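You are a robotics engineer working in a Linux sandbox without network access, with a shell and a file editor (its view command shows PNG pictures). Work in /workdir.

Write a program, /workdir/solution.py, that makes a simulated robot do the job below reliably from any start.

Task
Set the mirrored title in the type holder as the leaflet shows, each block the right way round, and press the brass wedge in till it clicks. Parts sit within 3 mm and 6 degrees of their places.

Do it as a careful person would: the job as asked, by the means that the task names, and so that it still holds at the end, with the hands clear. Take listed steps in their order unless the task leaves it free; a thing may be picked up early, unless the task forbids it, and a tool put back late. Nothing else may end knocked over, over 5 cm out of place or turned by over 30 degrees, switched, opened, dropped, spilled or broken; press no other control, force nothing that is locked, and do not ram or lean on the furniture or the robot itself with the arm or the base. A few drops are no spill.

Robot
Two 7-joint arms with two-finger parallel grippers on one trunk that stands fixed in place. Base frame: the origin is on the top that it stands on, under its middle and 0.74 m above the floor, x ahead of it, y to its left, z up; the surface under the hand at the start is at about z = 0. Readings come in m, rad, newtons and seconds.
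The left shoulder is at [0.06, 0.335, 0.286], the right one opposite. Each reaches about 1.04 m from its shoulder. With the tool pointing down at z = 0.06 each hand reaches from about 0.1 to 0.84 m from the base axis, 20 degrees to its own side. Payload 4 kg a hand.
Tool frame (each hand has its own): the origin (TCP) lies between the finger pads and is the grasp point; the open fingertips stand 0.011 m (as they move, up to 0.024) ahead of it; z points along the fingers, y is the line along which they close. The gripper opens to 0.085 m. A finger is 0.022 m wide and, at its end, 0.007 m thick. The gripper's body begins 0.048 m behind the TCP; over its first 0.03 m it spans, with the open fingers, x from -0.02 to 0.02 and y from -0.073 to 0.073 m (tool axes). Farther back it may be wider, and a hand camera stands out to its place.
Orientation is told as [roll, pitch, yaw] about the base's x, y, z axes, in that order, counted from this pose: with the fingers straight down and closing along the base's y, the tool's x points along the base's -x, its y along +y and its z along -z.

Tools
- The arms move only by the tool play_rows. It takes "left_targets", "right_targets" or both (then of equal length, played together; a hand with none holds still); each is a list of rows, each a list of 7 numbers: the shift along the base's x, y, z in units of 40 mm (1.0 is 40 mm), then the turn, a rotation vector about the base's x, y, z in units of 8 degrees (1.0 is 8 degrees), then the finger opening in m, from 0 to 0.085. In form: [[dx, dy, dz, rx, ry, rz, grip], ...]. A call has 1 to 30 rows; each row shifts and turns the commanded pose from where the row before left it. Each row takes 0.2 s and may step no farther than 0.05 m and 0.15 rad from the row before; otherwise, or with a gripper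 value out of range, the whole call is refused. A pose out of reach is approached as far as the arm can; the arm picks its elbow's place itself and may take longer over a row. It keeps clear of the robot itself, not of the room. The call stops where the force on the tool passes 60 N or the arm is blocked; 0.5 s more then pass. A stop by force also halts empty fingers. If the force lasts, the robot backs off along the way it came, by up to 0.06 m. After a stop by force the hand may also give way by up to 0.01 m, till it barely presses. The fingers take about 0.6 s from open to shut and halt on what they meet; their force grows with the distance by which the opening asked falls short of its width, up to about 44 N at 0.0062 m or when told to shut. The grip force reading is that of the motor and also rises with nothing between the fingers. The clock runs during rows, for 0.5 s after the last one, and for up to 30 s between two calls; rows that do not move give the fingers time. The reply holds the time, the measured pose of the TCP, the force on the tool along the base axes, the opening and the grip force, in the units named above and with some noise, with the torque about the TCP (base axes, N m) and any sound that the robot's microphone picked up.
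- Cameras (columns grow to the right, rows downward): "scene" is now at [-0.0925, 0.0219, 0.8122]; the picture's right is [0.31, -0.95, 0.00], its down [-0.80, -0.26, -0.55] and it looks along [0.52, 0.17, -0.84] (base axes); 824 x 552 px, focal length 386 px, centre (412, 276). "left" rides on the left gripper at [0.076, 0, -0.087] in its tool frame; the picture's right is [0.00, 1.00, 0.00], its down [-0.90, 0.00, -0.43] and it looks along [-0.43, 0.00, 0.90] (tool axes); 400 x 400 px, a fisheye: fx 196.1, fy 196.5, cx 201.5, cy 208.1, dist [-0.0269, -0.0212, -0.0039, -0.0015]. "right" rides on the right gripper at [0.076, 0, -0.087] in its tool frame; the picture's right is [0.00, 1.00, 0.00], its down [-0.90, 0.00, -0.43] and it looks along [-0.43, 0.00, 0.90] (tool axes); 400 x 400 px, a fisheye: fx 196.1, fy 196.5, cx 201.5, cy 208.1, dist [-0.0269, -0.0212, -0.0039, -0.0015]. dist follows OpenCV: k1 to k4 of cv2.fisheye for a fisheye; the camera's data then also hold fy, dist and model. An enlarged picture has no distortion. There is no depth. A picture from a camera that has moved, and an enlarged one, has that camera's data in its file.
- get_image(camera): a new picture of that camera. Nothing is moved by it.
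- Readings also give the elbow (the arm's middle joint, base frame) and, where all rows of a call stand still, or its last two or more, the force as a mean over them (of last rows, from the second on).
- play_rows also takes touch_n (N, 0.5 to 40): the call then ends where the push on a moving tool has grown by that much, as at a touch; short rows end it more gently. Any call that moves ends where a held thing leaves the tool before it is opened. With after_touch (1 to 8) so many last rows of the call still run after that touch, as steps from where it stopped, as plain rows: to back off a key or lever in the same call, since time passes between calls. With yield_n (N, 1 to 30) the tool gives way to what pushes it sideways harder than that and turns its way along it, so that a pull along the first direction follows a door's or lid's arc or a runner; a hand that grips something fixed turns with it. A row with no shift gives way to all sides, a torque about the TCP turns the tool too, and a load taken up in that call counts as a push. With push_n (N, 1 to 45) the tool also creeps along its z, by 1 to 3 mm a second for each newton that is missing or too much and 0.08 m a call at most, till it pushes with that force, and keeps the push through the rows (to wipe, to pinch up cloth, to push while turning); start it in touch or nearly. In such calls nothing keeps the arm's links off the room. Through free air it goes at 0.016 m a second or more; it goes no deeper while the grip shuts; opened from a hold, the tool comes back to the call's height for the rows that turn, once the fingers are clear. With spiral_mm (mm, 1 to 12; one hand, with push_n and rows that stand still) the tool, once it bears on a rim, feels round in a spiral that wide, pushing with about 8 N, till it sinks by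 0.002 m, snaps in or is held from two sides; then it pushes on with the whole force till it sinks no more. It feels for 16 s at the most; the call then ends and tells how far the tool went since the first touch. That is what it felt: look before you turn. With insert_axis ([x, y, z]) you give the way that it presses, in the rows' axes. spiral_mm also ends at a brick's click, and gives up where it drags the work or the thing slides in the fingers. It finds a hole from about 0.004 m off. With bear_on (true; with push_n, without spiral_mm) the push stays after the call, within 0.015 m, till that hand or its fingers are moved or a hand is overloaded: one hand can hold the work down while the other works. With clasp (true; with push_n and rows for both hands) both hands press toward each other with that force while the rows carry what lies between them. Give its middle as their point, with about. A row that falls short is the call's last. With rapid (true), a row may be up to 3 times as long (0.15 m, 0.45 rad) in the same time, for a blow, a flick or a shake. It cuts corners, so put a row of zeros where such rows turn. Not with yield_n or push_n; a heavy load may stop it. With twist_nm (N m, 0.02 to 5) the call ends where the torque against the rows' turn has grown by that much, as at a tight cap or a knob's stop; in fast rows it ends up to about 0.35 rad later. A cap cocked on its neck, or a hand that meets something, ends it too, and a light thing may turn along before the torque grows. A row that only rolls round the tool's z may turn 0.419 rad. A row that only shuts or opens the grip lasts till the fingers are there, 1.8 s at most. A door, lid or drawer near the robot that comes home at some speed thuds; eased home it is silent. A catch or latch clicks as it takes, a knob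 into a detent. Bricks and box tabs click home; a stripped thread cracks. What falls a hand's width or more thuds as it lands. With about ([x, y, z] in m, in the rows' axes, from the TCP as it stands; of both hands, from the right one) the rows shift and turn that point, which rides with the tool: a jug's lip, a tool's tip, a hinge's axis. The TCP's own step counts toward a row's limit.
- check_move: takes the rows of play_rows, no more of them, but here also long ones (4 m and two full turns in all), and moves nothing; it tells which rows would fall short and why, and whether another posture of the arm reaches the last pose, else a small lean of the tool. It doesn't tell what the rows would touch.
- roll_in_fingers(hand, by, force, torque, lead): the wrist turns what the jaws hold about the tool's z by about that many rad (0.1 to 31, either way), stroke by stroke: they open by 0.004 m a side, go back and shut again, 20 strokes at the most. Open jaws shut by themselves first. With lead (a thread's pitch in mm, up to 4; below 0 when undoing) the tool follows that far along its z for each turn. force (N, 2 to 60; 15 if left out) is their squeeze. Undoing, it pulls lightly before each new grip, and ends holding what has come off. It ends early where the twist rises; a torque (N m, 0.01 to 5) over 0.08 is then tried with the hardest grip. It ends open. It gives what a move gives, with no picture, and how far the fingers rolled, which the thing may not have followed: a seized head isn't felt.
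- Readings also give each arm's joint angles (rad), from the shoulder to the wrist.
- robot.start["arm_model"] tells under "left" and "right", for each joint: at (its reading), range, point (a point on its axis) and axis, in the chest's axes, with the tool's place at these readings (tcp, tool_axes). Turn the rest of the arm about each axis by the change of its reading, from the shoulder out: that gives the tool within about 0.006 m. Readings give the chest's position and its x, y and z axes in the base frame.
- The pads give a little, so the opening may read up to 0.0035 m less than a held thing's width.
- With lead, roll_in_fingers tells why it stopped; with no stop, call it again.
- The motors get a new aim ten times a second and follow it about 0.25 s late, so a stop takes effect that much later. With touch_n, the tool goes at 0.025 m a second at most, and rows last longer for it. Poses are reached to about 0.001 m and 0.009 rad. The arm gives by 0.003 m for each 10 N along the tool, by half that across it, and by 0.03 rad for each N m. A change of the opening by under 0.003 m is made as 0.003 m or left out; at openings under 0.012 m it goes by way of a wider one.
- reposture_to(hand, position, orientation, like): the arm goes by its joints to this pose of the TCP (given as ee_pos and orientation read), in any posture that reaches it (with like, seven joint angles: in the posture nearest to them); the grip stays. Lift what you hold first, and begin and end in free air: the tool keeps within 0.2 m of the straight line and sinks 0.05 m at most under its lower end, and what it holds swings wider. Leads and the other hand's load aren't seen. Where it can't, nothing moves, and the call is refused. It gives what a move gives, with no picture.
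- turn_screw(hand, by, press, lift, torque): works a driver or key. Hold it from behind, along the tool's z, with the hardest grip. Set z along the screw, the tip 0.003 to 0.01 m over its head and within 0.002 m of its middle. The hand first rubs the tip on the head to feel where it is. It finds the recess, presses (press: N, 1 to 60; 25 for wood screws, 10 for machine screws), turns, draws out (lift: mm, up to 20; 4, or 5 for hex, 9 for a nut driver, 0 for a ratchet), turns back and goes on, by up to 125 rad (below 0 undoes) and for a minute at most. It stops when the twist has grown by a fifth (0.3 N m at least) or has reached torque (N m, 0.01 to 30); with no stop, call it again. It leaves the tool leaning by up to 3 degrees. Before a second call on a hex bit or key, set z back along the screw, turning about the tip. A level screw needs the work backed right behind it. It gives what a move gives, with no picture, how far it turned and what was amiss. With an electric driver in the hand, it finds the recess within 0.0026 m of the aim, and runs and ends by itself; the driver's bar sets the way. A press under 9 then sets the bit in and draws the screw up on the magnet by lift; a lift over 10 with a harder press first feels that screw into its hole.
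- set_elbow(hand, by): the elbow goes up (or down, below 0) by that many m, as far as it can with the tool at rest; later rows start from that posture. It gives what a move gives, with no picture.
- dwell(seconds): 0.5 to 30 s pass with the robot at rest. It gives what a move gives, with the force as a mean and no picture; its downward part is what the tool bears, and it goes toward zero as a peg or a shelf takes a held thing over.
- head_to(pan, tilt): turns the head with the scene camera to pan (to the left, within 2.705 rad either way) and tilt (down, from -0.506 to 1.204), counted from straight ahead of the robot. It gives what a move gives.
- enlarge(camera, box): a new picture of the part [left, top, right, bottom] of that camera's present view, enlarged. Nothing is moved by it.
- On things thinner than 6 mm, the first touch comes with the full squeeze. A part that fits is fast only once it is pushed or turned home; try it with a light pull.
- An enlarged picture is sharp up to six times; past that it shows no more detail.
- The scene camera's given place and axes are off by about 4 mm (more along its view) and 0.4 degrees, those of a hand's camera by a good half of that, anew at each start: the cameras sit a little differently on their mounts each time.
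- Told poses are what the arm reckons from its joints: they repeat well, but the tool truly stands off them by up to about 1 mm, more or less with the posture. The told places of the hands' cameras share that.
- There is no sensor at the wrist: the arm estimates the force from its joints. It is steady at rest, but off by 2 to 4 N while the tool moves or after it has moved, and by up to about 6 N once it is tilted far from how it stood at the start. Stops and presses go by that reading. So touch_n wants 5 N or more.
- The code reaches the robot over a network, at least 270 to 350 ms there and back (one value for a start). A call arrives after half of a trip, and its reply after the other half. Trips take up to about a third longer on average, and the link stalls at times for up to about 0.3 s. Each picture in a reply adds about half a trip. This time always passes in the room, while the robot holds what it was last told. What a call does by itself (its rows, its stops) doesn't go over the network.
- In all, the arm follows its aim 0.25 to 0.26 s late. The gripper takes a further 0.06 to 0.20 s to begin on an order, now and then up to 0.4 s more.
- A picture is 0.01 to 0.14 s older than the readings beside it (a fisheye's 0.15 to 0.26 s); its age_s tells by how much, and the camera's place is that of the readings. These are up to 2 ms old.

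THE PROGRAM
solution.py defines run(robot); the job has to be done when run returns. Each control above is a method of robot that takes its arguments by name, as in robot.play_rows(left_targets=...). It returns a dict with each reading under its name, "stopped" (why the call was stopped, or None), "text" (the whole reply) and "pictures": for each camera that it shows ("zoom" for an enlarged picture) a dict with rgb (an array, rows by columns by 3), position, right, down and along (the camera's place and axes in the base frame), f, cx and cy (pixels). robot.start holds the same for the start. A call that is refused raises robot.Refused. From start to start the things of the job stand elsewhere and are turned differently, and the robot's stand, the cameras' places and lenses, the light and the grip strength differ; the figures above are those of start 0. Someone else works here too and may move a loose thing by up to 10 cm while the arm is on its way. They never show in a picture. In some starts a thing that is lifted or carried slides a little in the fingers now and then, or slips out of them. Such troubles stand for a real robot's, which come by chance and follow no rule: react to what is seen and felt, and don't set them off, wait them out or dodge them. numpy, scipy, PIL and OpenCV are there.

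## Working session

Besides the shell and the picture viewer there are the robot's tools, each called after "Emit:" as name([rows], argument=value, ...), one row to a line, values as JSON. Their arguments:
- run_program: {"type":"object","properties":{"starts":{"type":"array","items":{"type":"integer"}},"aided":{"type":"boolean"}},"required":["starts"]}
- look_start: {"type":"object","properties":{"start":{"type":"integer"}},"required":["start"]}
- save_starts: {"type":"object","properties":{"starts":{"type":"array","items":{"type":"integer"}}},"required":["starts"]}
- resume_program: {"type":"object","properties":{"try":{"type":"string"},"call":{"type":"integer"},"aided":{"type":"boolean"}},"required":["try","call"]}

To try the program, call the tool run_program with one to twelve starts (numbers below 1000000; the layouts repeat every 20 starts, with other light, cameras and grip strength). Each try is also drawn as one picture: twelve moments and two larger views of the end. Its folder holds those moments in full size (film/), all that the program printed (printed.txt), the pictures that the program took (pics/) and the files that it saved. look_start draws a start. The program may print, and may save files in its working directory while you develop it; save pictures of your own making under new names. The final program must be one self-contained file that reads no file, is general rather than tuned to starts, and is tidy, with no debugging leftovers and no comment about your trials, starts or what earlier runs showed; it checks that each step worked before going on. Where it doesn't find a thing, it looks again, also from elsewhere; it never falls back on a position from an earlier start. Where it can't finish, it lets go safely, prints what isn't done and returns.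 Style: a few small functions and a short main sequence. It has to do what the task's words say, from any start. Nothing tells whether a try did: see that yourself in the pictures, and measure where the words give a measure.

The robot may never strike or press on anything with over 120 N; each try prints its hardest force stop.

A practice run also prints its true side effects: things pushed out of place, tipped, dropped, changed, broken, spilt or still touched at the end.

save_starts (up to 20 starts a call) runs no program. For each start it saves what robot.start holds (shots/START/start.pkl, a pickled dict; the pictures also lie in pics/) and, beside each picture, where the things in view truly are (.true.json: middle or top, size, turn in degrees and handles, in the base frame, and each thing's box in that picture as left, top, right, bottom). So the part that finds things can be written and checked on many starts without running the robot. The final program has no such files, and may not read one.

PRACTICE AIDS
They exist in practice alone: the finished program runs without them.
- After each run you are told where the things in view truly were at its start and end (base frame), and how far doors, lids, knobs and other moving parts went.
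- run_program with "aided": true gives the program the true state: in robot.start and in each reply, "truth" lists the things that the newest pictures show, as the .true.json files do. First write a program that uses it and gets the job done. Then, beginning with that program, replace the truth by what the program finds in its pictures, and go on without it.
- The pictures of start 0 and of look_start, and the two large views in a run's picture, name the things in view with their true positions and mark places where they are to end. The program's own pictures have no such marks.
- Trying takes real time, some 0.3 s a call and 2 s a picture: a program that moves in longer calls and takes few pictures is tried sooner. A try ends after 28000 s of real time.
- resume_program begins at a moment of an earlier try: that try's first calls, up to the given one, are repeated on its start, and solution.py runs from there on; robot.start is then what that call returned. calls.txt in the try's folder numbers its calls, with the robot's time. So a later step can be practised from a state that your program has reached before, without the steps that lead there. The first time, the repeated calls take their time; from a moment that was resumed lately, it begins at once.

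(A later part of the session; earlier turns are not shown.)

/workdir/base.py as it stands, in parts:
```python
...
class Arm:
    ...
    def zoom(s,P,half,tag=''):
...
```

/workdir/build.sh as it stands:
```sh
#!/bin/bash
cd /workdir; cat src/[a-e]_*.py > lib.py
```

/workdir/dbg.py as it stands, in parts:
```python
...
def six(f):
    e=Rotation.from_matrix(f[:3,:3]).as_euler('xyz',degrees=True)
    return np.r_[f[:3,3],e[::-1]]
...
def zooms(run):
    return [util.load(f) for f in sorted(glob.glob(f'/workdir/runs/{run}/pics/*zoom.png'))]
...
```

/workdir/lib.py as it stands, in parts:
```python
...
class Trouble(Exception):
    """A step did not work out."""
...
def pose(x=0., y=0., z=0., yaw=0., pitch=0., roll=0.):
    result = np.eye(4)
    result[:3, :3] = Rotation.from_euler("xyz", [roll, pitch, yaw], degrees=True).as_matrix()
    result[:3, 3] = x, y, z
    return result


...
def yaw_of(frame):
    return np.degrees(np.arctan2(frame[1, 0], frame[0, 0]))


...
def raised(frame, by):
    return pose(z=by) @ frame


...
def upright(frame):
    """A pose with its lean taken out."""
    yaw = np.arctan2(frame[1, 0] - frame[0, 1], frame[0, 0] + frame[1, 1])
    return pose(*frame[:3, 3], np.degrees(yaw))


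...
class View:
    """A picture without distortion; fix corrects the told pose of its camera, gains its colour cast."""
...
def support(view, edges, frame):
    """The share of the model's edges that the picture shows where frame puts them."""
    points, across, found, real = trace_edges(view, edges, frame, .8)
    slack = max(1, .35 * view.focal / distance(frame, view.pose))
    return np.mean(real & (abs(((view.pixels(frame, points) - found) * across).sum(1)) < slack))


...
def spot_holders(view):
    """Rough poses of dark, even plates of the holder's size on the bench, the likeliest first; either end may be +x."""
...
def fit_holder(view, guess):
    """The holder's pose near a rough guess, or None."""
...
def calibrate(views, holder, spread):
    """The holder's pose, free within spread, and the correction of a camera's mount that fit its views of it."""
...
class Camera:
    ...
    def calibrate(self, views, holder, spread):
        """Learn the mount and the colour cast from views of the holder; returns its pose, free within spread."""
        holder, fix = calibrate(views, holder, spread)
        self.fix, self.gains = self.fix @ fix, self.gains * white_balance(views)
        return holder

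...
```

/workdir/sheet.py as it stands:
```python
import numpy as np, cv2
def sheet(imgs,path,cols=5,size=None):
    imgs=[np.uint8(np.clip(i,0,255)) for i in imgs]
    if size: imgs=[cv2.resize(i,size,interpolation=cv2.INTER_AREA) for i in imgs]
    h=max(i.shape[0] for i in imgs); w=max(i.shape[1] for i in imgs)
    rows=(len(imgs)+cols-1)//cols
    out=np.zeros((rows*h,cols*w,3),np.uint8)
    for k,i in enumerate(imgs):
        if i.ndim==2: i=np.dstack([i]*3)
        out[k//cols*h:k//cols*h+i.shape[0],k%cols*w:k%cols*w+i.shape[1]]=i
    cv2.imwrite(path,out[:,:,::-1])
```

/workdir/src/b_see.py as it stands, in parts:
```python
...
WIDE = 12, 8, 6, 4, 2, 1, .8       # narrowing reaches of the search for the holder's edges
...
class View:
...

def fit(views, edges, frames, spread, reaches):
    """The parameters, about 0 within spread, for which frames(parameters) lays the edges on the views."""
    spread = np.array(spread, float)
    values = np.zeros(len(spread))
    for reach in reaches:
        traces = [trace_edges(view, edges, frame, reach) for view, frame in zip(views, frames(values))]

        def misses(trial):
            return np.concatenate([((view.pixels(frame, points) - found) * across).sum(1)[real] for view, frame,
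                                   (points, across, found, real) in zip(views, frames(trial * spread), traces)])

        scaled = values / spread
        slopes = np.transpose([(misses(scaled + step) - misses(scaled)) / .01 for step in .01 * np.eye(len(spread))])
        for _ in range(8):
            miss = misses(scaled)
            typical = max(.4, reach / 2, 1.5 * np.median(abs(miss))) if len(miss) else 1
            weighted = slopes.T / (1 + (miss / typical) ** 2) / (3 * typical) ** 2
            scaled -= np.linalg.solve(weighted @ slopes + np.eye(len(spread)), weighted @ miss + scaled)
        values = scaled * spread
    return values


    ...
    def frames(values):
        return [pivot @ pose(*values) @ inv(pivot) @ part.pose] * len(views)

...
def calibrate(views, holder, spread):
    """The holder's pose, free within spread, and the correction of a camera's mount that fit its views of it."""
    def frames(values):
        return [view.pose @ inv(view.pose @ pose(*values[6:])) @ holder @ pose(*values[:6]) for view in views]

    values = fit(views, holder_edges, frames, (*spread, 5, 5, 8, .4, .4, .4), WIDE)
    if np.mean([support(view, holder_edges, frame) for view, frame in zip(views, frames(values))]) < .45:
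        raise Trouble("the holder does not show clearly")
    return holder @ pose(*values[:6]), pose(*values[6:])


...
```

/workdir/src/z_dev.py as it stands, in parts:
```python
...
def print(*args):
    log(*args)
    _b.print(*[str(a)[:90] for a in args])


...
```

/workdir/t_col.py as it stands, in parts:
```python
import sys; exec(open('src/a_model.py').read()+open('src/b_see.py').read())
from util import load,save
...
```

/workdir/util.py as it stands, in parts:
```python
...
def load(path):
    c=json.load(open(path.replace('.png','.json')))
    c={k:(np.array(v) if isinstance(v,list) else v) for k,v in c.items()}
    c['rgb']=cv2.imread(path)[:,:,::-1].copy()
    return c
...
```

Emit:
run_program(starts=[80,81,82,83,84,85,86,87,88,89,90,132])

```text
start 80: the program ran to its end; ended at 739 s after 319 calls; force stops 0; side effects: none; picture: runs/037_start80/film.png
truly, at the start (base frame, m): type block middle [0.311, 0.137, 0.018], turned 61.0 degrees; type block middle [0.408, 0.153, 0.018], turned -106.0 degrees; type block middle [0.372, 0.236, 0.018], turned -124.0 degrees; type block middle [0.276, 0.182, 0.018], turned -138.0 degrees; type block middle [0.342, 0.186, 0.018], turned -118.0 degrees; type block middle [0.487, 0.279, 0.012], turned -104.0 degrees; type block middle [0.29, 0.236, 0.018], turned -128.0 degrees; type block middle [0.366, 0.103, 0.018], turned -121.0 degrees; type block middle [0.546, 0.24, 0.012], turned 86.0 degrees; locking wedge middle [0.282, 0.089, 0.017], turned -122.0 degrees; leaflet middle [0.618, 0.004, 0.133], turned -135.0 degrees; type board middle [0.331, 0.169, 0.005], turned -122.0 degrees; leaflet middle [0.314, -0.3, 0.133], turned -135.0 degrees
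truly, at the end (base frame, m): type block middle [0.25, -0.015, 0.02], turned -135.0 degrees; type block middle [0.201, -0.064, 0.02], turned -135.0 degrees; type block middle [0.218, -0.047, 0.02], turned -135.0 degrees; type block middle [0.234, -0.031, 0.02], turned -135.0 degrees; type block middle [0.213, 0.026, 0.02], turned -135.0 degrees; type block middle [0.201, 0.014, 0.02], turned -135.0 degrees; type block middle [0.187, 0.0, 0.02], turned -135.0 degrees; type block middle [0.175, -0.011, 0.02], turned 45.0 degrees; type block middle [0.163, -0.024, 0.02], turned -135.0 degrees; locking wedge middle [0.168, -0.058, 0.019], turned -135.0 degrees; leaflet middle [0.314, -0.3, 0.133], turned -135.0 degrees
L is no longer where it was; trying again
done

start 81: the program ran to its end; ended at 514 s after 238 calls; force stops 0; side effects: none; picture: runs/037_start81/film.png
truly, at the start (base frame, m): type block middle [0.293, 0.079, 0.018], turned 122.0 degrees; type block middle [0.403, 0.064, 0.018], turned 77.0 degrees; type block middle [0.375, 0.145, 0.018], turned -138.0 degrees; type block middle [0.218, 0.109, 0.018], turned -54.0 degrees; type block middle [0.334, 0.105, 0.018], turned -132.0 degrees; type block middle [0.31, 0.288, 0.012], turned 123.0 degrees; type block middle [0.298, 0.166, 0.018], turned 149.0 degrees; type block middle [0.336, 0.019, 0.018], turned -135.0 degrees; type block middle [0.49, 0.226, 0.012], turned 110.0 degrees; locking wedge middle [0.251, 0.027, 0.017], turned -136.0 degrees; leaflet middle [0.585, -0.014, 0.133], turned -136.0 degrees; type board middle [0.319, 0.092, 0.005], turned -136.0 degrees; leaflet middle [0.278, -0.335, 0.133], turned -135.0 degrees
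truly, at the end (base frame, m): type block middle [0.215, -0.05, 0.02], turned -135.0 degrees; type block middle [0.166, -0.099, 0.02], turned -135.0 degrees; type block middle [0.183, -0.083, 0.02], turned -135.0 degrees; type block middle [0.199, -0.066, 0.02], turned -135.0 degrees; type block middle [0.178, -0.01, 0.02], turned -135.0 degrees; type block middle [0.166, -0.022, 0.02], turned -135.0 degrees; type block middle [0.152, -0.036, 0.02], turned -135.0 degrees; type block middle [0.14, -0.047, 0.02], turned 46.0 degrees; type block middle [0.127, -0.06, 0.02], turned -134.0 degrees; locking wedge middle [0.133, -0.093, 0.019], turned -135.0 degrees; leaflet middle [0.278, -0.335, 0.133], turned -135.0 degrees
stopped in row 4 (right hand): the held thing left the tool; the commanded pose is now the measured one; trying again
done

start 82: the program ran to its end; ended at 609 s after 266 calls; force stops 0; side effects: none; picture: runs/037_start82/film.png
truly, at the start (base frame, m): type block middle [0.34, 0.146, 0.018], turned 21.0 degrees; type block middle [0.444, 0.158, 0.018], turned -7.0 degrees; type block middle [0.45, 0.229, 0.018], turned -142.0 degrees; type block middle [0.32, 0.203, 0.018], turned -142.0 degrees; type block middle [0.406, 0.191, 0.018], turned -136.0 degrees; type block middle [0.313, 0.372, 0.012], turned -112.0 degrees; type block middle [0.365, 0.24, 0.018], turned 41.0 degrees; type block middle [0.403, 0.105, 0.018], turned -139.0 degrees; type block middle [0.561, 0.135, 0.012], turned 141.0 degrees; locking wedge middle [0.319, 0.118, 0.017], turned -140.0 degrees; leaflet middle [0.349, -0.264, 0.133], turned -135.0 degrees; type board middle [0.391, 0.178, 0.005], turned -140.0 degrees; leaflet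 middle [0.653, 0.04, 0.133], turned -135.0 degrees; tie ribbon middle [0.119, -0.113, 0.001]
truly, at the end (base frame, m): type block middle [0.286, 0.021, 0.02], turned -135.0 degrees; type block middle [0.236, -0.028, 0.02], turned -135.0 degrees; type block middle [0.253, -0.012, 0.02], turned -135.0 degrees; type block middle [0.27, 0.005, 0.02], turned -135.0 degrees; type block middle [0.249, 0.062, 0.02], turned -135.0 degrees; type block middle [0.236, 0.049, 0.02], turned -135.0 degrees; type block middle [0.223, 0.035, 0.02], turned -135.0 degrees; type block middle [0.211, 0.023, 0.02], turned -135.0 degrees; type block middle [0.198, 0.011, 0.02], turned -135.0 degrees; locking wedge middle [0.204, -0.023, 0.019], turned -135.0 degrees; leaflet middle [0.349, -0.264, 0.133], turned -135.0 degrees
done

start 83: the program ran to its end; ended at 690 s after 303 calls; force stops 0; side effects: none; picture: runs/037_start83/film.png
truly, at the start (base frame, m): type block middle [0.355, 0.055, 0.018], turned 47.0 degrees; type block middle [0.442, 0.049, 0.018], turned -140.0 degrees; type block middle [0.439, 0.135, 0.018], turned -138.0 degrees; type block middle [0.28, 0.096, 0.018], turned 138.0 degrees; type block middle [0.397, 0.095, 0.018], turned -132.0 degrees; type block middle [0.266, 0.358, 0.012], turned -121.0 degrees; type block middle [0.353, 0.141, 0.018], turned 45.0 degrees; type block middle [0.4, 0.009, 0.018], turned -135.0 degrees; type block middle [0.464, 0.253, 0.012], turned -148.0 degrees; locking wedge middle [0.315, 0.016, 0.017], turned -136.0 degrees; leaflet middle [0.582, -0.031, 0.133], turned -135.0 degrees; type board middle [0.383, 0.081, 0.005], turned -136.0 degrees; leaflet middle [0.278, -0.335,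 0.133], turned -135.0 degrees
truly, at the end (base frame, m): type block middle [0.215, -0.05, 0.02], turned -135.0 degrees; type block middle [0.165, -0.099, 0.02], turned -135.0 degrees; type block middle [0.182, -0.083, 0.02], turned -135.0 degrees; type block middle [0.199, -0.066, 0.02], turned -135.0 degrees; type block middle [0.178, -0.009, 0.02], turned -135.0 degrees; type block middle [0.166, -0.022, 0.02], turned -135.0 degrees; type block middle [0.152, -0.035, 0.02], turned -135.0 degrees; type block middle [0.14, -0.047, 0.02], turned 45.0 degrees; type block middle [0.127, -0.059, 0.02], turned -135.0 degrees; locking wedge middle [0.133, -0.093, 0.019], turned -135.0 degrees; leaflet middle [0.278, -0.335, 0.133], turned -135.0 degrees
done

start 84: the program ran to its end; ended at 692 s after 303 calls; force stops 0; side effects: none; picture: runs/037_start84/film.png
truly, at the start (base frame, m): type block middle [0.37, 0.076, 0.018], turned 27.0 degrees; type block middle [0.47, 0.086, 0.018], turned -138.0 degrees; type block middle [0.465, 0.172, 0.018], turned -136.0 degrees; type block middle [0.338, 0.134, 0.018], turned -136.0 degrees; type block middle [0.407, 0.141, 0.018], turned 47.0 degrees; type block middle [0.372, 0.285, 0.012], turned -39.0 degrees; type block middle [0.378, 0.199, 0.018], turned -78.0 degrees; type block middle [0.429, 0.044, 0.018], turned -133.0 degrees; type block middle [0.55, 0.226, 0.012], turned 169.0 degrees; locking wedge middle [0.344, 0.049, 0.017], turned -134.0 degrees; leaflet middle [0.618, 0.004, 0.133], turned -135.0 degrees; type board middle [0.41, 0.116, 0.005], turned -134.0 degrees; leaflet middle [0.314, -0.3, 0.133], turned -135.0 degrees
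truly, at the end (base frame, m): type block middle [0.25, -0.015, 0.02], turned -135.0 degrees; type block middle [0.201, -0.064, 0.02], turned -135.0 degrees; type block middle [0.218, -0.048, 0.02], turned -135.0 degrees; type block middle [0.234, -0.031, 0.02], turned -135.0 degrees; type block middle [0.214, 0.026, 0.02], turned -135.0 degrees; type block middle [0.201, 0.013, 0.02], turned -135.0 degrees; type block middle [0.187, 0.0, 0.02], turned -135.0 degrees; type block middle [0.176, -0.012, 0.02], turned 45.0 degrees; type block middle [0.163, -0.025, 0.02], turned -135.0 degrees; locking wedge middle [0.168, -0.058, 0.019], turned -135.0 degrees; leaflet middle [0.314, -0.3, 0.133], turned -135.0 degrees
there is no room for the fingers round Y; trying again
done

start 85: the program ran to its end; ended at 526 s after 239 calls; force stops 0; side effects: none; picture: runs/037_start85/film.png
truly, at the start (base frame, m): type block middle [0.302, 0.081, 0.018], turned -26.0 degrees; type block middle [0.408, 0.079, 0.018], turned -114.0 degrees; type block middle [0.375, 0.158, 0.018], turned -129.0 degrees; type block middle [0.253, 0.104, 0.018], turned -129.0 degrees; type block middle [0.34, 0.111, 0.018], turned -123.0 degrees; type block middle [0.271, 0.28, 0.012], turned -94.0 degrees; type block middle [0.289, 0.15, 0.018], turned 54.0 degrees; type block middle [0.355, 0.026, 0.018], turned -126.0 degrees; type block middle [0.512, 0.159, 0.012], turned -114.0 degrees; locking wedge middle [0.271, 0.021, 0.017], turned -127.0 degrees; leaflet middle [0.582, -0.019, 0.133], turned -135.0 degrees; type board middle [0.327, 0.095, 0.005], turned -127.0 degrees; leaflet middle [0.278, -0.335, 0.133], turned -135.0 degrees
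truly, at the end (base frame, m): type block middle [0.215, -0.051, 0.02], turned -135.0 degrees; type block middle [0.166, -0.1, 0.02], turned -135.0 degrees; type block middle [0.183, -0.083, 0.02], turned -135.0 degrees; type block middle [0.199, -0.066, 0.02], turned -135.0 degrees; type block middle [0.179, -0.01, 0.02], turned -135.0 degrees; type block middle [0.166, -0.022, 0.02], turned -135.0 degrees; type block middle [0.152, -0.036, 0.02], turned -135.0 degrees; type block middle [0.141, -0.047, 0.02], turned 45.0 degrees; type block middle [0.128, -0.06, 0.02], turned -135.0 degrees; locking wedge middle [0.133, -0.093, 0.019], turned -135.0 degrees; leaflet middle [0.278, -0.335, 0.133], turned -135.0 degrees
R is no longer where it was; trying again
done

start 86: the program ran to its end; ended at 513 s after 245 calls; force stops 0; side effects: none; picture: runs/037_start86/film.png
truly, at the start (base frame, m): type block middle [0.263, 0.105, 0.018], turned 63.0 degrees; type block middle [0.347, 0.124, 0.018], turned -124.0 degrees; type block middle [0.32, 0.206, 0.018], turned -122.0 degrees; type block middle [0.207, 0.137, 0.018], turned -122.0 degrees; type block middle [0.292, 0.156, 0.018], turned -116.0 degrees; type block middle [0.504, 0.19, 0.012], turned 4.0 degrees; type block middle [0.236, 0.187, 0.018], turned 61.0 degrees; type block middle [0.319, 0.074, 0.018], turned -119.0 degrees; type block middle [0.367, -0.024, 0.012], turned 157.0 degrees; locking wedge middle [0.235, 0.056, 0.017], turned -120.0 degrees; leaflet middle [0.582, -0.031, 0.133], turned -135.0 degrees; type board middle [0.282, 0.138, 0.005], turned -120.0 degrees; leaflet middle [0.278, -0.335, 0.133], turned -135.0 degrees
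truly, at the end (base frame, m): type block middle [0.215, -0.05, 0.02], turned -135.0 degrees; type block middle [0.166, -0.099, 0.02], turned -135.0 degrees; type block middle [0.183, -0.083, 0.02], turned -135.0 degrees; type block middle [0.199, -0.066, 0.02], turned -135.0 degrees; type block middle [0.178, -0.009, 0.02], turned -135.0 degrees; type block middle [0.166, -0.022, 0.02], turned -135.0 degrees; type block middle [0.152, -0.036, 0.02], turned -135.0 degrees; type block middle [0.141, -0.047, 0.02], turned 45.0 degrees; type block middle [0.128, -0.06, 0.02], turned -135.0 degrees; locking wedge middle [0.133, -0.093, 0.019], turned -135.0 degrees; leaflet middle [0.278, -0.335, 0.133], turned -135.0 degrees
done

start 87: the program ran to its end; ended at 745 s after 319 calls; force stops 0; side effects: none; picture: runs/037_start87/film.png
truly, at the start (base frame, m): type block middle [0.383, 0.108, 0.018], turned 93.0 degrees; type block middle [0.456, 0.145, 0.018], turned -134.0 degrees; type block middle [0.444, 0.231, 0.018], turned -132.0 degrees; type block middle [0.36, 0.174, 0.018], turned -104.0 degrees; type block middle [0.407, 0.186, 0.018], turned -126.0 degrees; type block middle [0.418, 0.29, 0.018], turned 43.0 degrees; type block middle [0.358, 0.228, 0.018], turned 51.0 degrees; type block middle [0.425, 0.071, 0.018], turned -52.0 degrees; type block middle [0.528, 0.312, 0.012], turned 49.0 degrees; locking wedge middle [0.333, 0.099, 0.017], turned -130.0 degrees; type board middle [0.394, 0.171, 0.005], turned -130.0 degrees; leaflet middle [0.349, -0.264, 0.133], turned -135.0 degrees; leaflet middle [0.649, 0.054, 0.133], turned -132.0 degrees; tie ribbon middle [0.119, -0.113, 0.001]
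truly, at the end (base frame, m): type block middle [0.286, 0.02, 0.02], turned -135.0 degrees; type block middle [0.236, -0.029, 0.02], turned -135.0 degrees; type block middle [0.253, -0.012, 0.02], turned -135.0 degrees; type block middle [0.27, 0.004, 0.02], turned -135.0 degrees; type block middle [0.249, 0.061, 0.02], turned -135.0 degrees; type block middle [0.237, 0.049, 0.02], turned -135.0 degrees; type block middle [0.223, 0.035, 0.02], turned -135.0 degrees; type block middle [0.211, 0.024, 0.02], turned -135.0 degrees; type block middle [0.198, 0.011, 0.02], turned -135.0 degrees; locking wedge middle [0.204, -0.023, 0.019], turned -135.0 degrees; leaflet middle [0.349, -0.264, 0.133], turned -135.0 degrees
the fingers did not get hold of G; trying again
done

start 88: the program ran to its end; ended at 489 s after 233 calls; force stops 0; side effects: none; picture: runs/037_start88/film.png
truly, at the start (base frame, m): type block middle [0.275, 0.095, 0.018], turned 37.0 degrees; type block middle [0.364, 0.054, 0.018], turned 124.0 degrees; type block middle [0.371, 0.161, 0.018], turned -148.0 degrees; type block middle [0.257, 0.158, 0.018], turned -151.0 degrees; type block middle [0.323, 0.128, 0.018], turned -142.0 degrees; type block middle [0.503, 0.186, 0.012], turned -139.0 degrees; type block middle [0.287, 0.181, 0.018], turned 35.0 degrees; type block middle [0.301, 0.047, 0.018], turned 136.0 degrees; type block middle [0.517, 0.095, 0.012], turned -85.0 degrees; locking wedge middle [0.229, 0.064, 0.017], turned -146.0 degrees; leaflet middle [0.582, -0.031, 0.133], turned -135.0 degrees; leaflet middle [0.278, -0.335, 0.133], turned -135.0 degrees; type board middle [0.307, 0.117, 0.005], turned -146.0 degrees
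truly, at the end (base frame, m): type block middle [0.215, -0.051, 0.02], turned -135.0 degrees; type block middle [0.166, -0.1, 0.02], turned -135.0 degrees; type block middle [0.183, -0.083, 0.02], turned -135.0 degrees; type block middle [0.199, -0.066, 0.02], turned -135.0 degrees; type block middle [0.179, -0.01, 0.02], turned -135.0 degrees; type block middle [0.166, -0.022, 0.02], turned -135.0 degrees; type block middle [0.152, -0.036, 0.02], turned -135.0 degrees; type block middle [0.141, -0.047, 0.02], turned 45.0 degrees; type block middle [0.128, -0.06, 0.02], turned -135.0 degrees; locking wedge middle [0.133, -0.093, 0.019], turned -135.0 degrees; leaflet middle [0.278, -0.335, 0.133], turned -135.0 degrees
done

start 89: the program ran to its end; ended at 883 s after 374 calls; force stops 0; side effects: none; picture: runs/037_start89/film.png
truly, at the start (base frame, m): type block middle [0.338, 0.25, 0.018], turned 52.0 degrees; type block middle [0.424, 0.252, 0.018], turned -135.0 degrees; type block middle [0.414, 0.338, 0.018], turned -133.0 degrees; type block middle [0.276, 0.297, 0.018], turned 42.0 degrees; type block middle [0.376, 0.294, 0.018], turned -127.0 degrees; type block middle [0.379, 0.398, 0.018], turned 60.0 degrees; type block middle [0.327, 0.336, 0.018], turned 50.0 degrees; type block middle [0.39, 0.189, 0.018], turned 48.0 degrees; type block middle [0.588, 0.252, 0.012], turned 134.0 degrees; locking wedge middle [0.301, 0.208, 0.017], turned -131.0 degrees; leaflet middle [0.653, 0.04, 0.133], turned -135.0 degrees; type board middle [0.363, 0.279, 0.005], turned -131.0 degrees; leaflet middle [0.349, -0.264, 0.133], turned -135.0 degrees
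truly, at the end (base frame, m): type block middle [0.286, 0.02, 0.02], turned -135.0 degrees; type block middle [0.27, 0.004, 0.02], turned -135.0 degrees; type block middle [0.253, -0.013, 0.02], turned -135.0 degrees; type block middle [0.236, -0.029, 0.02], turned -135.0 degrees; type block middle [0.249, 0.061, 0.02], turned -135.0 degrees; type block middle [0.237, 0.049, 0.02], turned -135.0 degrees; type block middle [0.223, 0.035, 0.02], turned -135.0 degrees; type block middle [0.211, 0.023, 0.02], turned 45.0 degrees; type block middle [0.199, 0.011, 0.02], turned -135.0 degrees; locking wedge middle [0.204, -0.023, 0.019], turned -135.0 degrees; leaflet middle [0.349, -0.264, 0.133], turned -135.0 degrees
L is no longer where it was; trying again
done

start 90: the program ran to its end; ended at 924 s after 377 calls; force stops 0; side effects: none; picture: runs/037_start90/film.png
truly, at the start (base frame, m): type block middle [0.287, 0.093, 0.018], turned 51.0 degrees; type block middle [0.376, 0.079, 0.018], turned 69.0 degrees; type block middle [0.367, 0.164, 0.018], turned -172.0 degrees; type block middle [0.24, 0.136, 0.018], turned -134.0 degrees; type block middle [0.326, 0.136, 0.018], turned -128.0 degrees; type block middle [0.413, 0.307, 0.012], turned -113.0 degrees; type block middle [0.279, 0.179, 0.018], turned 49.0 degrees; type block middle [0.335, 0.05, 0.018], turned -131.0 degrees; type block middle [0.477, 0.203, 0.012], turned -48.0 degrees; locking wedge middle [0.25, 0.052, 0.017], turned -132.0 degrees; leaflet middle [0.582, -0.031, 0.133], turned -135.0 degrees; type board middle [0.313, 0.122, 0.005], turned -132.0 degrees; leaflet middle [0.278, -0.335, 0.133], turned -135.0 degrees
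truly, at the end (base frame, m): type block middle [0.215, -0.051, 0.02], turned -135.0 degrees; type block middle [0.166, -0.1, 0.02], turned -135.0 degrees; type block middle [0.183, -0.083, 0.02], turned -135.0 degrees; type block middle [0.199, -0.066, 0.02], turned -135.0 degrees; type block middle [0.178, -0.009, 0.02], turned -135.0 degrees; type block middle [0.166, -0.022, 0.02], turned -135.0 degrees; type block middle [0.152, -0.035, 0.02], turned -135.0 degrees; type block middle [0.141, -0.047, 0.02], turned 45.0 degrees; type block middle [0.127, -0.06, 0.02], turned -135.0 degrees; locking wedge middle [0.133, -0.093, 0.019], turned -135.0 degrees; leaflet middle [0.278, -0.335, 0.133], turned -135.0 degrees
stopped in row 5 (right hand): the held thing left the tool; the commanded pose is now the measured one; trying again
done

start 132: the program ran to its end; ended at 654 s after 312 calls; force stops 0; side effects: none; picture: runs/037_start132/film.png
truly, at the start (base frame, m): type block middle [0.239, 0.353, 0.018], turned 94.0 degrees; type block middle [0.302, 0.412, 0.018], turned -93.0 degrees; type block middle [0.237, 0.469, 0.018], turned -91.0 degrees; type block middle [0.175, 0.352, 0.018], turned -91.0 degrees; type block middle [0.217, 0.407, 0.018], turned 15.0 degrees; type block middle [0.15, 0.597, 0.012], turned -90.0 degrees; type block middle [0.174, 0.41, 0.018], turned 92.0 degrees; type block middle [0.317, 0.324, 0.018], turned 145.0 degrees; type block middle [0.379, 0.418, 0.012], turned 86.0 degrees; locking wedge middle [0.24, 0.297, 0.017], turned -89.0 degrees; leaflet middle [0.534, 0.49, 0.133], turned -90.0 degrees; leaflet middle [0.534, 0.06, 0.133], turned -90.0 degrees; tie ribbon middle [0.264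, 0.005, 0.001]; type board middle [0.238, 0.391, 0.005], turned -89.0 degrees
truly, at the end (base frame, m): type block middle [0.361, 0.235, 0.012], turned -90.0 degrees; type block middle [0.302, 0.412, 0.018], turned -93.0 degrees; type block middle [0.237, 0.469, 0.018], turned -91.0 degrees; type block middle [0.175, 0.352, 0.018], turned -91.0 degrees; type block middle [0.217, 0.407, 0.018], turned 15.0 degrees; type block middle [0.15, 0.597, 0.012], turned -90.0 degrees; type block middle [0.174, 0.41, 0.018], turned 92.0 degrees; type block middle [0.317, 0.324, 0.018], turned 145.0 degrees; type block middle [0.379, 0.418, 0.012], turned 86.0 degrees; locking wedge middle [0.24, 0.297, 0.017], turned -89.0 degrees; type board middle [0.238, 0.391, 0.005], turned -89.0 degrees
Y is no longer where it was; trying again
Y is no longer where it was; trying again
Not finished: not all parts sit right
```

View /workdir/runs/037_start132/film.png

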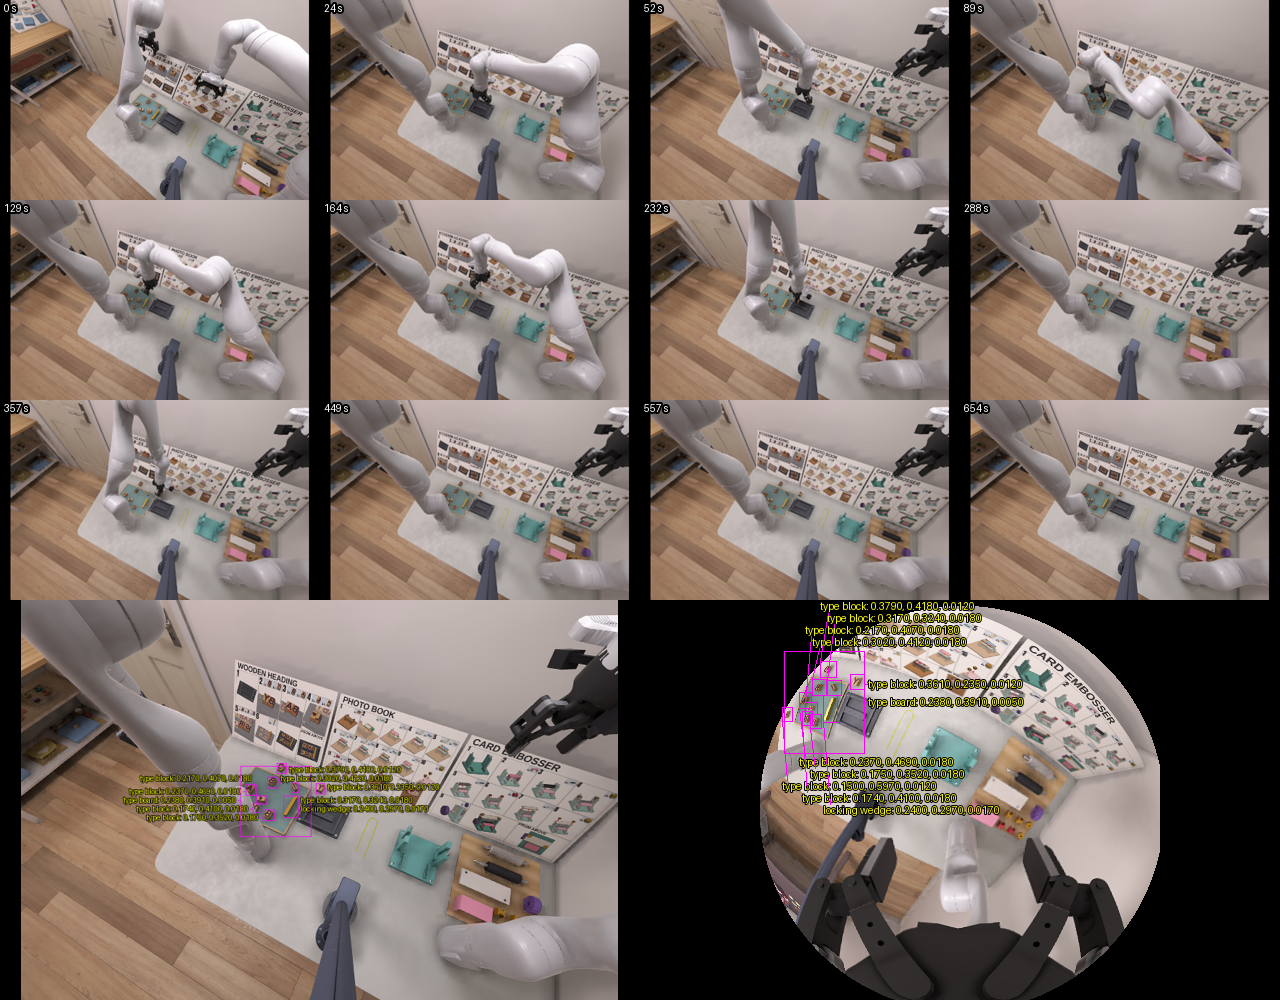

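```bash
cd /workdir; python - <<'E'
from dbg import *
Z=zooms('037_start132')
print(len(Z))
sheet([cv2.resize(z['rgb'],(240,240)) for z in Z[:25]],'v/b.png',5)
E
```

```text
81
```

View /workdir/v/b.png

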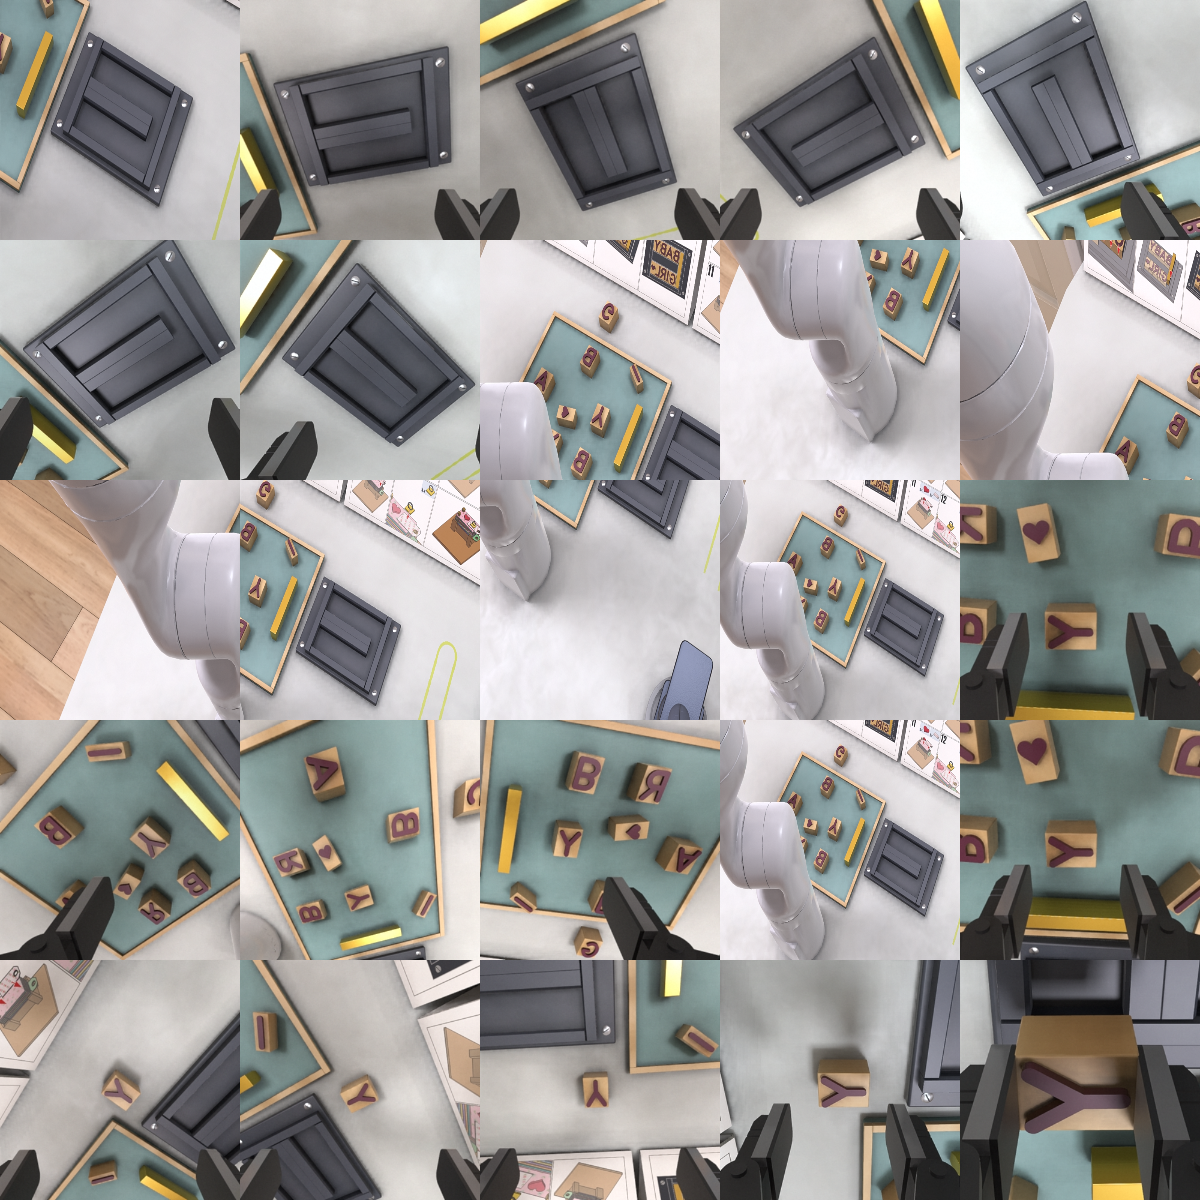

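```bash
cd /workdir; cat > t22.py <<'E'
import sys
from dbg import *
for run in sys.argv[1:]:
    Z=zooms(run)
    pic=util.load(sorted(glob.glob(f'runs/{run}/pics/*_scene.png'))[1])
    g=spot_holders(View(pic))[0]
    rough=fit_holder(View(Z[0]),g)
    print(run,'guess',six(g),'rough',six(rough))
    rough=upright(raised(rough,-rough[2,3]))
    for k in 1,4:
        V=[View(z) for z in Z[k:k+3]]
        h,f=calibrate(V,rough,(8,8,.3,2,.1,.1))
        print('  ',six(h),six(f),[round(support(v,holder_edges,v.pose@inv(v.pose@f)@h),2) for v in V])
E
python t22.py 037_start132 036_start72
```

```text
037_start132 guess [254. 187.   0.  90.   0.   0.] rough [257.91 186.48   1.48 -90.05   0.29   0.01]Traceback (most recent call last):
  File "/workdir/t22.py", line 12, in <module>
    h,f=calibrate(V,rough,(8,8,.3,2,.1,.1))
        ~~~~~~~~~^^^^^^^^^^^^^^^^^^^^^^^^^^
  File "/workdir/lib.py", line 514, in calibrate
    raise Trouble("the holder does not show clearly")
lib.Trouble: the holder does not show clearly
```

```bash
cd /workdir; cat > t22.py <<'E'
import sys
from dbg import *
for run in sys.argv[1:]:
    Z=zooms(run)
    pic=util.load(sorted(glob.glob(f'runs/{run}/pics/*_scene.png'))[1])
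    g=spot_holders(View(pic))[0]
    rough=fit_holder(View(Z[0]),g)
    print(run,'guess',six(g),'rough',six(rough))
    rough=upright(raised(rough,-rough[2,3]))
    for k in 1,4:
        V=[View(z) for z in Z[k:k+3]]
        try:
            h,f=calibrate(V,rough,(8,8,.3,2,.1,.1))
            print('  ',six(h),six(f),[round(float(support(v,holder_edges,v.pose@inv(v.pose@f)@h)),2) for v in V])
        except Trouble as e: print('  ',e)
E
python t22.py 037_start132 036_start72; python - <<'E'
from dbg import *
import glob
R=[]
for d in sorted(glob.glob('runs/03[1267]_start*')):
    run=d.split('/')[1]
    F=sorted(glob.glob(f'{d}/pics/*zoom.png'))[:1]
    pic=util.load(sorted(glob.glob(f'{d}/pics/*_scene.png'))[1])
    r=fit_holder(View(util.load(F[0])),spot_holders(View(pic))[0])
    T=min([(165,-60),(200,-24),(236,11),(260,175),(260,-25)],key=lambda t:norm(r[:2,3]-t)) if r is not None else None
    R.append(f"{run[9:]}:{np.round(np.r_[r[:2,3]-T,r[2,3]]).astype(int).tolist()}" if r is not None else run+' None')
print(' '.join(R))
E
```

```text
037_start132 guess [254. 187.   0.  90.   0.   0.] rough [257.91 186.48   1.48 -90.05   0.29   0.01]
   the holder does not show clearly
   [261.02 187.53  -0.   -90.06   0.     0.02] [ 0.63  0.22  2.52 -0.06 -0.1   0.15] [0.75, 0.5, 0.54]
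036_start72 guess [263. 178.   0.  90.   0.   0.] rough [267.37 178.16   1.82 -90.23   0.06   0.19]
   [258.09 174.82   0.   -90.02   0.01   0.01] [ 0.46 -0.21  5.77  0.03  0.11 -0.4 ] [1.0, 1.0, 1.0]
   [259.55 174.9   -0.01 -89.84   0.03  -0.  ] [-0.26  1.11 -2.03  0.04 -0.08 -0.21] [1.0, 1.0, 1.0]
40:[0, 5, -4] 41:[-2, 3, 1] 42:[0, -4, 5] 43:[4, -1, 2] 44:[2, -5, -2] 45:[0, 4, -6] 46:[2, -1, -1] 47:[-2, -5, 3] 48:[-5, 2, -3] 49:[-5, 0, 6] 50:[-2, -4, 2] 51:[11, 1, 3] 52:[4, 2, -1] 53:[-3, 5, -7] 54:[0, 4, 2] 55:[2, 2, -7] 56:[5, 3, -2] 57:[7, 0, 2] 58:[-4, -8, -6] 59:[-4, 2, -11] 68:[3, 1, -3] 69:[-3, -6, 4] 72:[8, 3, 2] 75:[-3, -1, -2] 112:[4, 3, 2] 52:[4, 2, -1] 72:[7, 3, 2] 92:[-2, 7, -5] 132:[-2, 11, 1] 80:[-3, -5, 2] 81:[-5, 7, 4] 82:[3, -1, -2] 83:[-4, -3, 7] 84:[2, -5, -5] 85:[-2, 0, 5] 86:[-2, 0, -5] 87:[1, -1, 0] 88:[0, -4, 6] 89:[-1, 2, -7] 90:[-7, -1, 3]
```

```bash
cd /workdir; python - <<'E'
def sub(path, old, new):
    path='src/'+path
    s=open(path).read(); assert s.count(old)==1,(path,old,s.count(old)); open(path,'w').write(s.replace(old,new))
sub('b_see.py','''def fit(views, edges, frames, spread, reaches):
    """The parameters, about 0 within spread, for which frames(parameters) lays the edges on the views."""
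    spread = np.array(spread, float)
    values = np.zeros(len(spread))
''','''def fit(views, edges, frames, spread, reaches, start=(0, 0)):
    """The parameters, about 0 within spread, for which frames(parameters) lays the edges on the views."""
    spread = np.array(spread, float)
    values = np.r_[start, 0 * spread[2:]]
''')
sub('b_see.py','''    values = fit(views, holder_edges, frames, (*spread, 5, 5, 8, .4, .4, .4), WIDE)
    if np.mean([support(view, holder_edges, frame) for view, frame in zip(views, frames(values))]) < .45:
        raise Trouble("the holder does not show clearly")
''','''    def score(values):
        return np.mean([support(view, holder_edges, frame) for view, frame in zip(views, frames(values))])

    starts = product((0, -11, 11), repeat=2)       # a single start may settle on the edge of the next rail
    values = max((fit(views, holder_edges, frames, (*spread, 5, 5, 8, .4, .4, .4), WIDE, start) for start in starts),
                 key=score)
    if score(values) < .65:
        raise Trouble("the holder does not show clearly")
''')
E
./build.sh; cat > t23.py <<'E'
from dbg import *
import glob,time
from multiprocessing import Pool
def one(d):
    Z=[util.load(f) for f in sorted(glob.glob(f'{d}/pics/*zoom.png'))[:7]]
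    pic=util.load(sorted(glob.glob(f'{d}/pics/*_scene.png'))[1])
    r=fit_holder(View(Z[0]),spot_holders(View(pic))[0]); r=upright(raised(r,-r[2,3]))
    T=min([(165,-60),(200,-24),(236,11),(260,175),(260,-25)],key=lambda t:norm(r[:2,3]-t))
    rng=np.random.default_rng(int(d.split('t')[-1])); out=[]
    a=rng.uniform(0,7); far=pose(T[0]+17*np.cos(a),T[1]+17*np.sin(a),0,yaw_of(r))
    for k,g in (1,r),(4,r),(1,far):
        V=[View(z) for z in Z[k:k+3]]; t=time.process_time()
        try:
            h,f=calibrate(V,g,(8,8,.3,2,.1,.1)); t=time.process_time()-t
            out.append((norm(h[:2,3]-T),np.mean([support(v,holder_edges,v.pose@inv(v.pose@f)@h) for v in V]),t))
        except Trouble: out.append((99,0,0))
    v=View(Z[0]); H=pose(*T,0,round(yaw_of(r)/45)*45)
    try:
        h,f=calibrate([v],H,[.05]*6); out.append((norm(h[:2,3]-T),support(v,holder_edges,v.pose@inv(v.pose@f)@h),0))
    except Trouble: out.append((99,0,0))
    return out
D=sorted(glob.glob('runs/03[127]_start*')+glob.glob('runs/01[345]_start*'))
R=np.array(Pool(4).map(one,D))
print(len(D),'max err',R[:,:,0].max(0),'min support',R[:,:,1].min(0),'median',np.median(R[:,:,1],0),'cpu',R[:,:,2].max())
for d,r in zip(D,R):
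    if r[:,0].max()>3 or r[:,1].min()<.8: print(d,r[:,:2].round(2).tolist())
E
OMP_NUM_THREADS=1 timeout 560 python t23.py
```

```text
50 max err [ 4.53 99.    4.53  0.  ] min support [0.96 0.   0.96 1.  ] median [1.   0.99 1.   1.  ] cpu 2.759285964000001
runs/013_start10 [[2.46, 1.0], [99.0, 0.0], [2.46, 1.0], [0.0, 1.0]]
runs/013_start11 [[2.54, 0.98], [99.0, 0.0], [2.55, 0.98], [0.0, 1.0]]
runs/013_start13 [[2.0, 1.0], [99.0, 0.0], [2.01, 1.0], [0.0, 1.0]]
runs/013_start14 [[2.14, 0.99], [99.0, 0.0], [2.14, 0.99], [0.0, 1.0]]
runs/013_start15 [[0.78, 1.0], [99.0, 0.0], [0.78, 1.0], [0.0, 1.0]]
runs/013_start16 [[1.32, 0.99], [99.0, 0.0], [1.32, 0.99], [0.0, 1.0]]
runs/013_start17 [[0.9, 1.0], [99.0, 0.0], [0.9, 1.0], [0.0, 1.0]]
runs/013_start18 [[0.61, 1.0], [99.0, 0.0], [0.61, 1.0], [0.0, 1.0]]
runs/013_start19 [[2.02, 0.99], [99.0, 0.0], [2.02, 0.99], [0.0, 1.0]]
runs/014_start14 [[2.21, 1.0], [99.0, 0.0], [2.21, 0.99], [0.0, 1.0]]
runs/014_start19 [[2.0, 1.0], [99.0, 0.0], [2.0, 1.0], [0.0, 1.0]]
runs/014_start4 [[2.28, 0.99], [99.0, 0.0], [2.28, 1.0], [0.0, 1.0]]
runs/014_start7 [[2.82, 1.0], [99.0, 0.0], [2.82, 1.0], [0.0, 1.0]]
runs/015_start14 [[2.16, 1.0], [99.0, 0.0], [2.16, 1.0], [0.0, 1.0]]
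runs/032_start53 [[3.19, 1.0], [1.42, 0.99], [3.19, 1.0], [0.0, 1.0]]
runs/037_start80 [[3.45, 1.0], [1.71, 1.0], [3.46, 1.0], [0.0, 1.0]]
runs/037_start83 [[3.09, 1.0], [1.1, 1.0], [3.08, 1.0], [0.0, 1.0]]
runs/037_start84 [[4.53, 0.98], [2.52, 1.0], [4.53, 0.98], [0.0, 1.0]]
runs/037_start85 [[3.04, 1.0], [1.62, 1.0], [3.05, 1.0], [0.0, 1.0]]
```

```bash
cd /workdir && ./build.sh; awk 'length>120' lib.py; cp lib.py solution.py; wc -l solution.py; diff keep_v3.py solution.py; python3 -c "import ast;ast.parse(open('solution.py').read())"
```

```text
1249 solution.py
358c358
< def fit(views, edges, frames, spread, reaches):
---
> def fit(views, edges, frames, spread, reaches, start=(0, 0)):
361c361
<     values = np.zeros(len(spread))
---
>     values = np.r_[start, 0 * spread[2:]]
512,513c512,518
<     values = fit(views, holder_edges, frames, (*spread, 5, 5, 8, .4, .4, .4), WIDE)
<     if np.mean([support(view, holder_edges, frame) for view, frame in zip(views, frames(values))]) < .45:
---
>     def score(values):
>         return np.mean([support(view, holder_edges, frame) for view, frame in zip(views, frames(values))])
> 
>     starts = product((0, -11, 11), repeat=2)       # a single start may settle on the edge of the next rail
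>     values = max((fit(views, holder_edges, frames, (*spread, 5, 5, 8, .4, .4, .4), WIDE, start) for start in starts),
>                  key=score)
>     if score(values) < .65:
```

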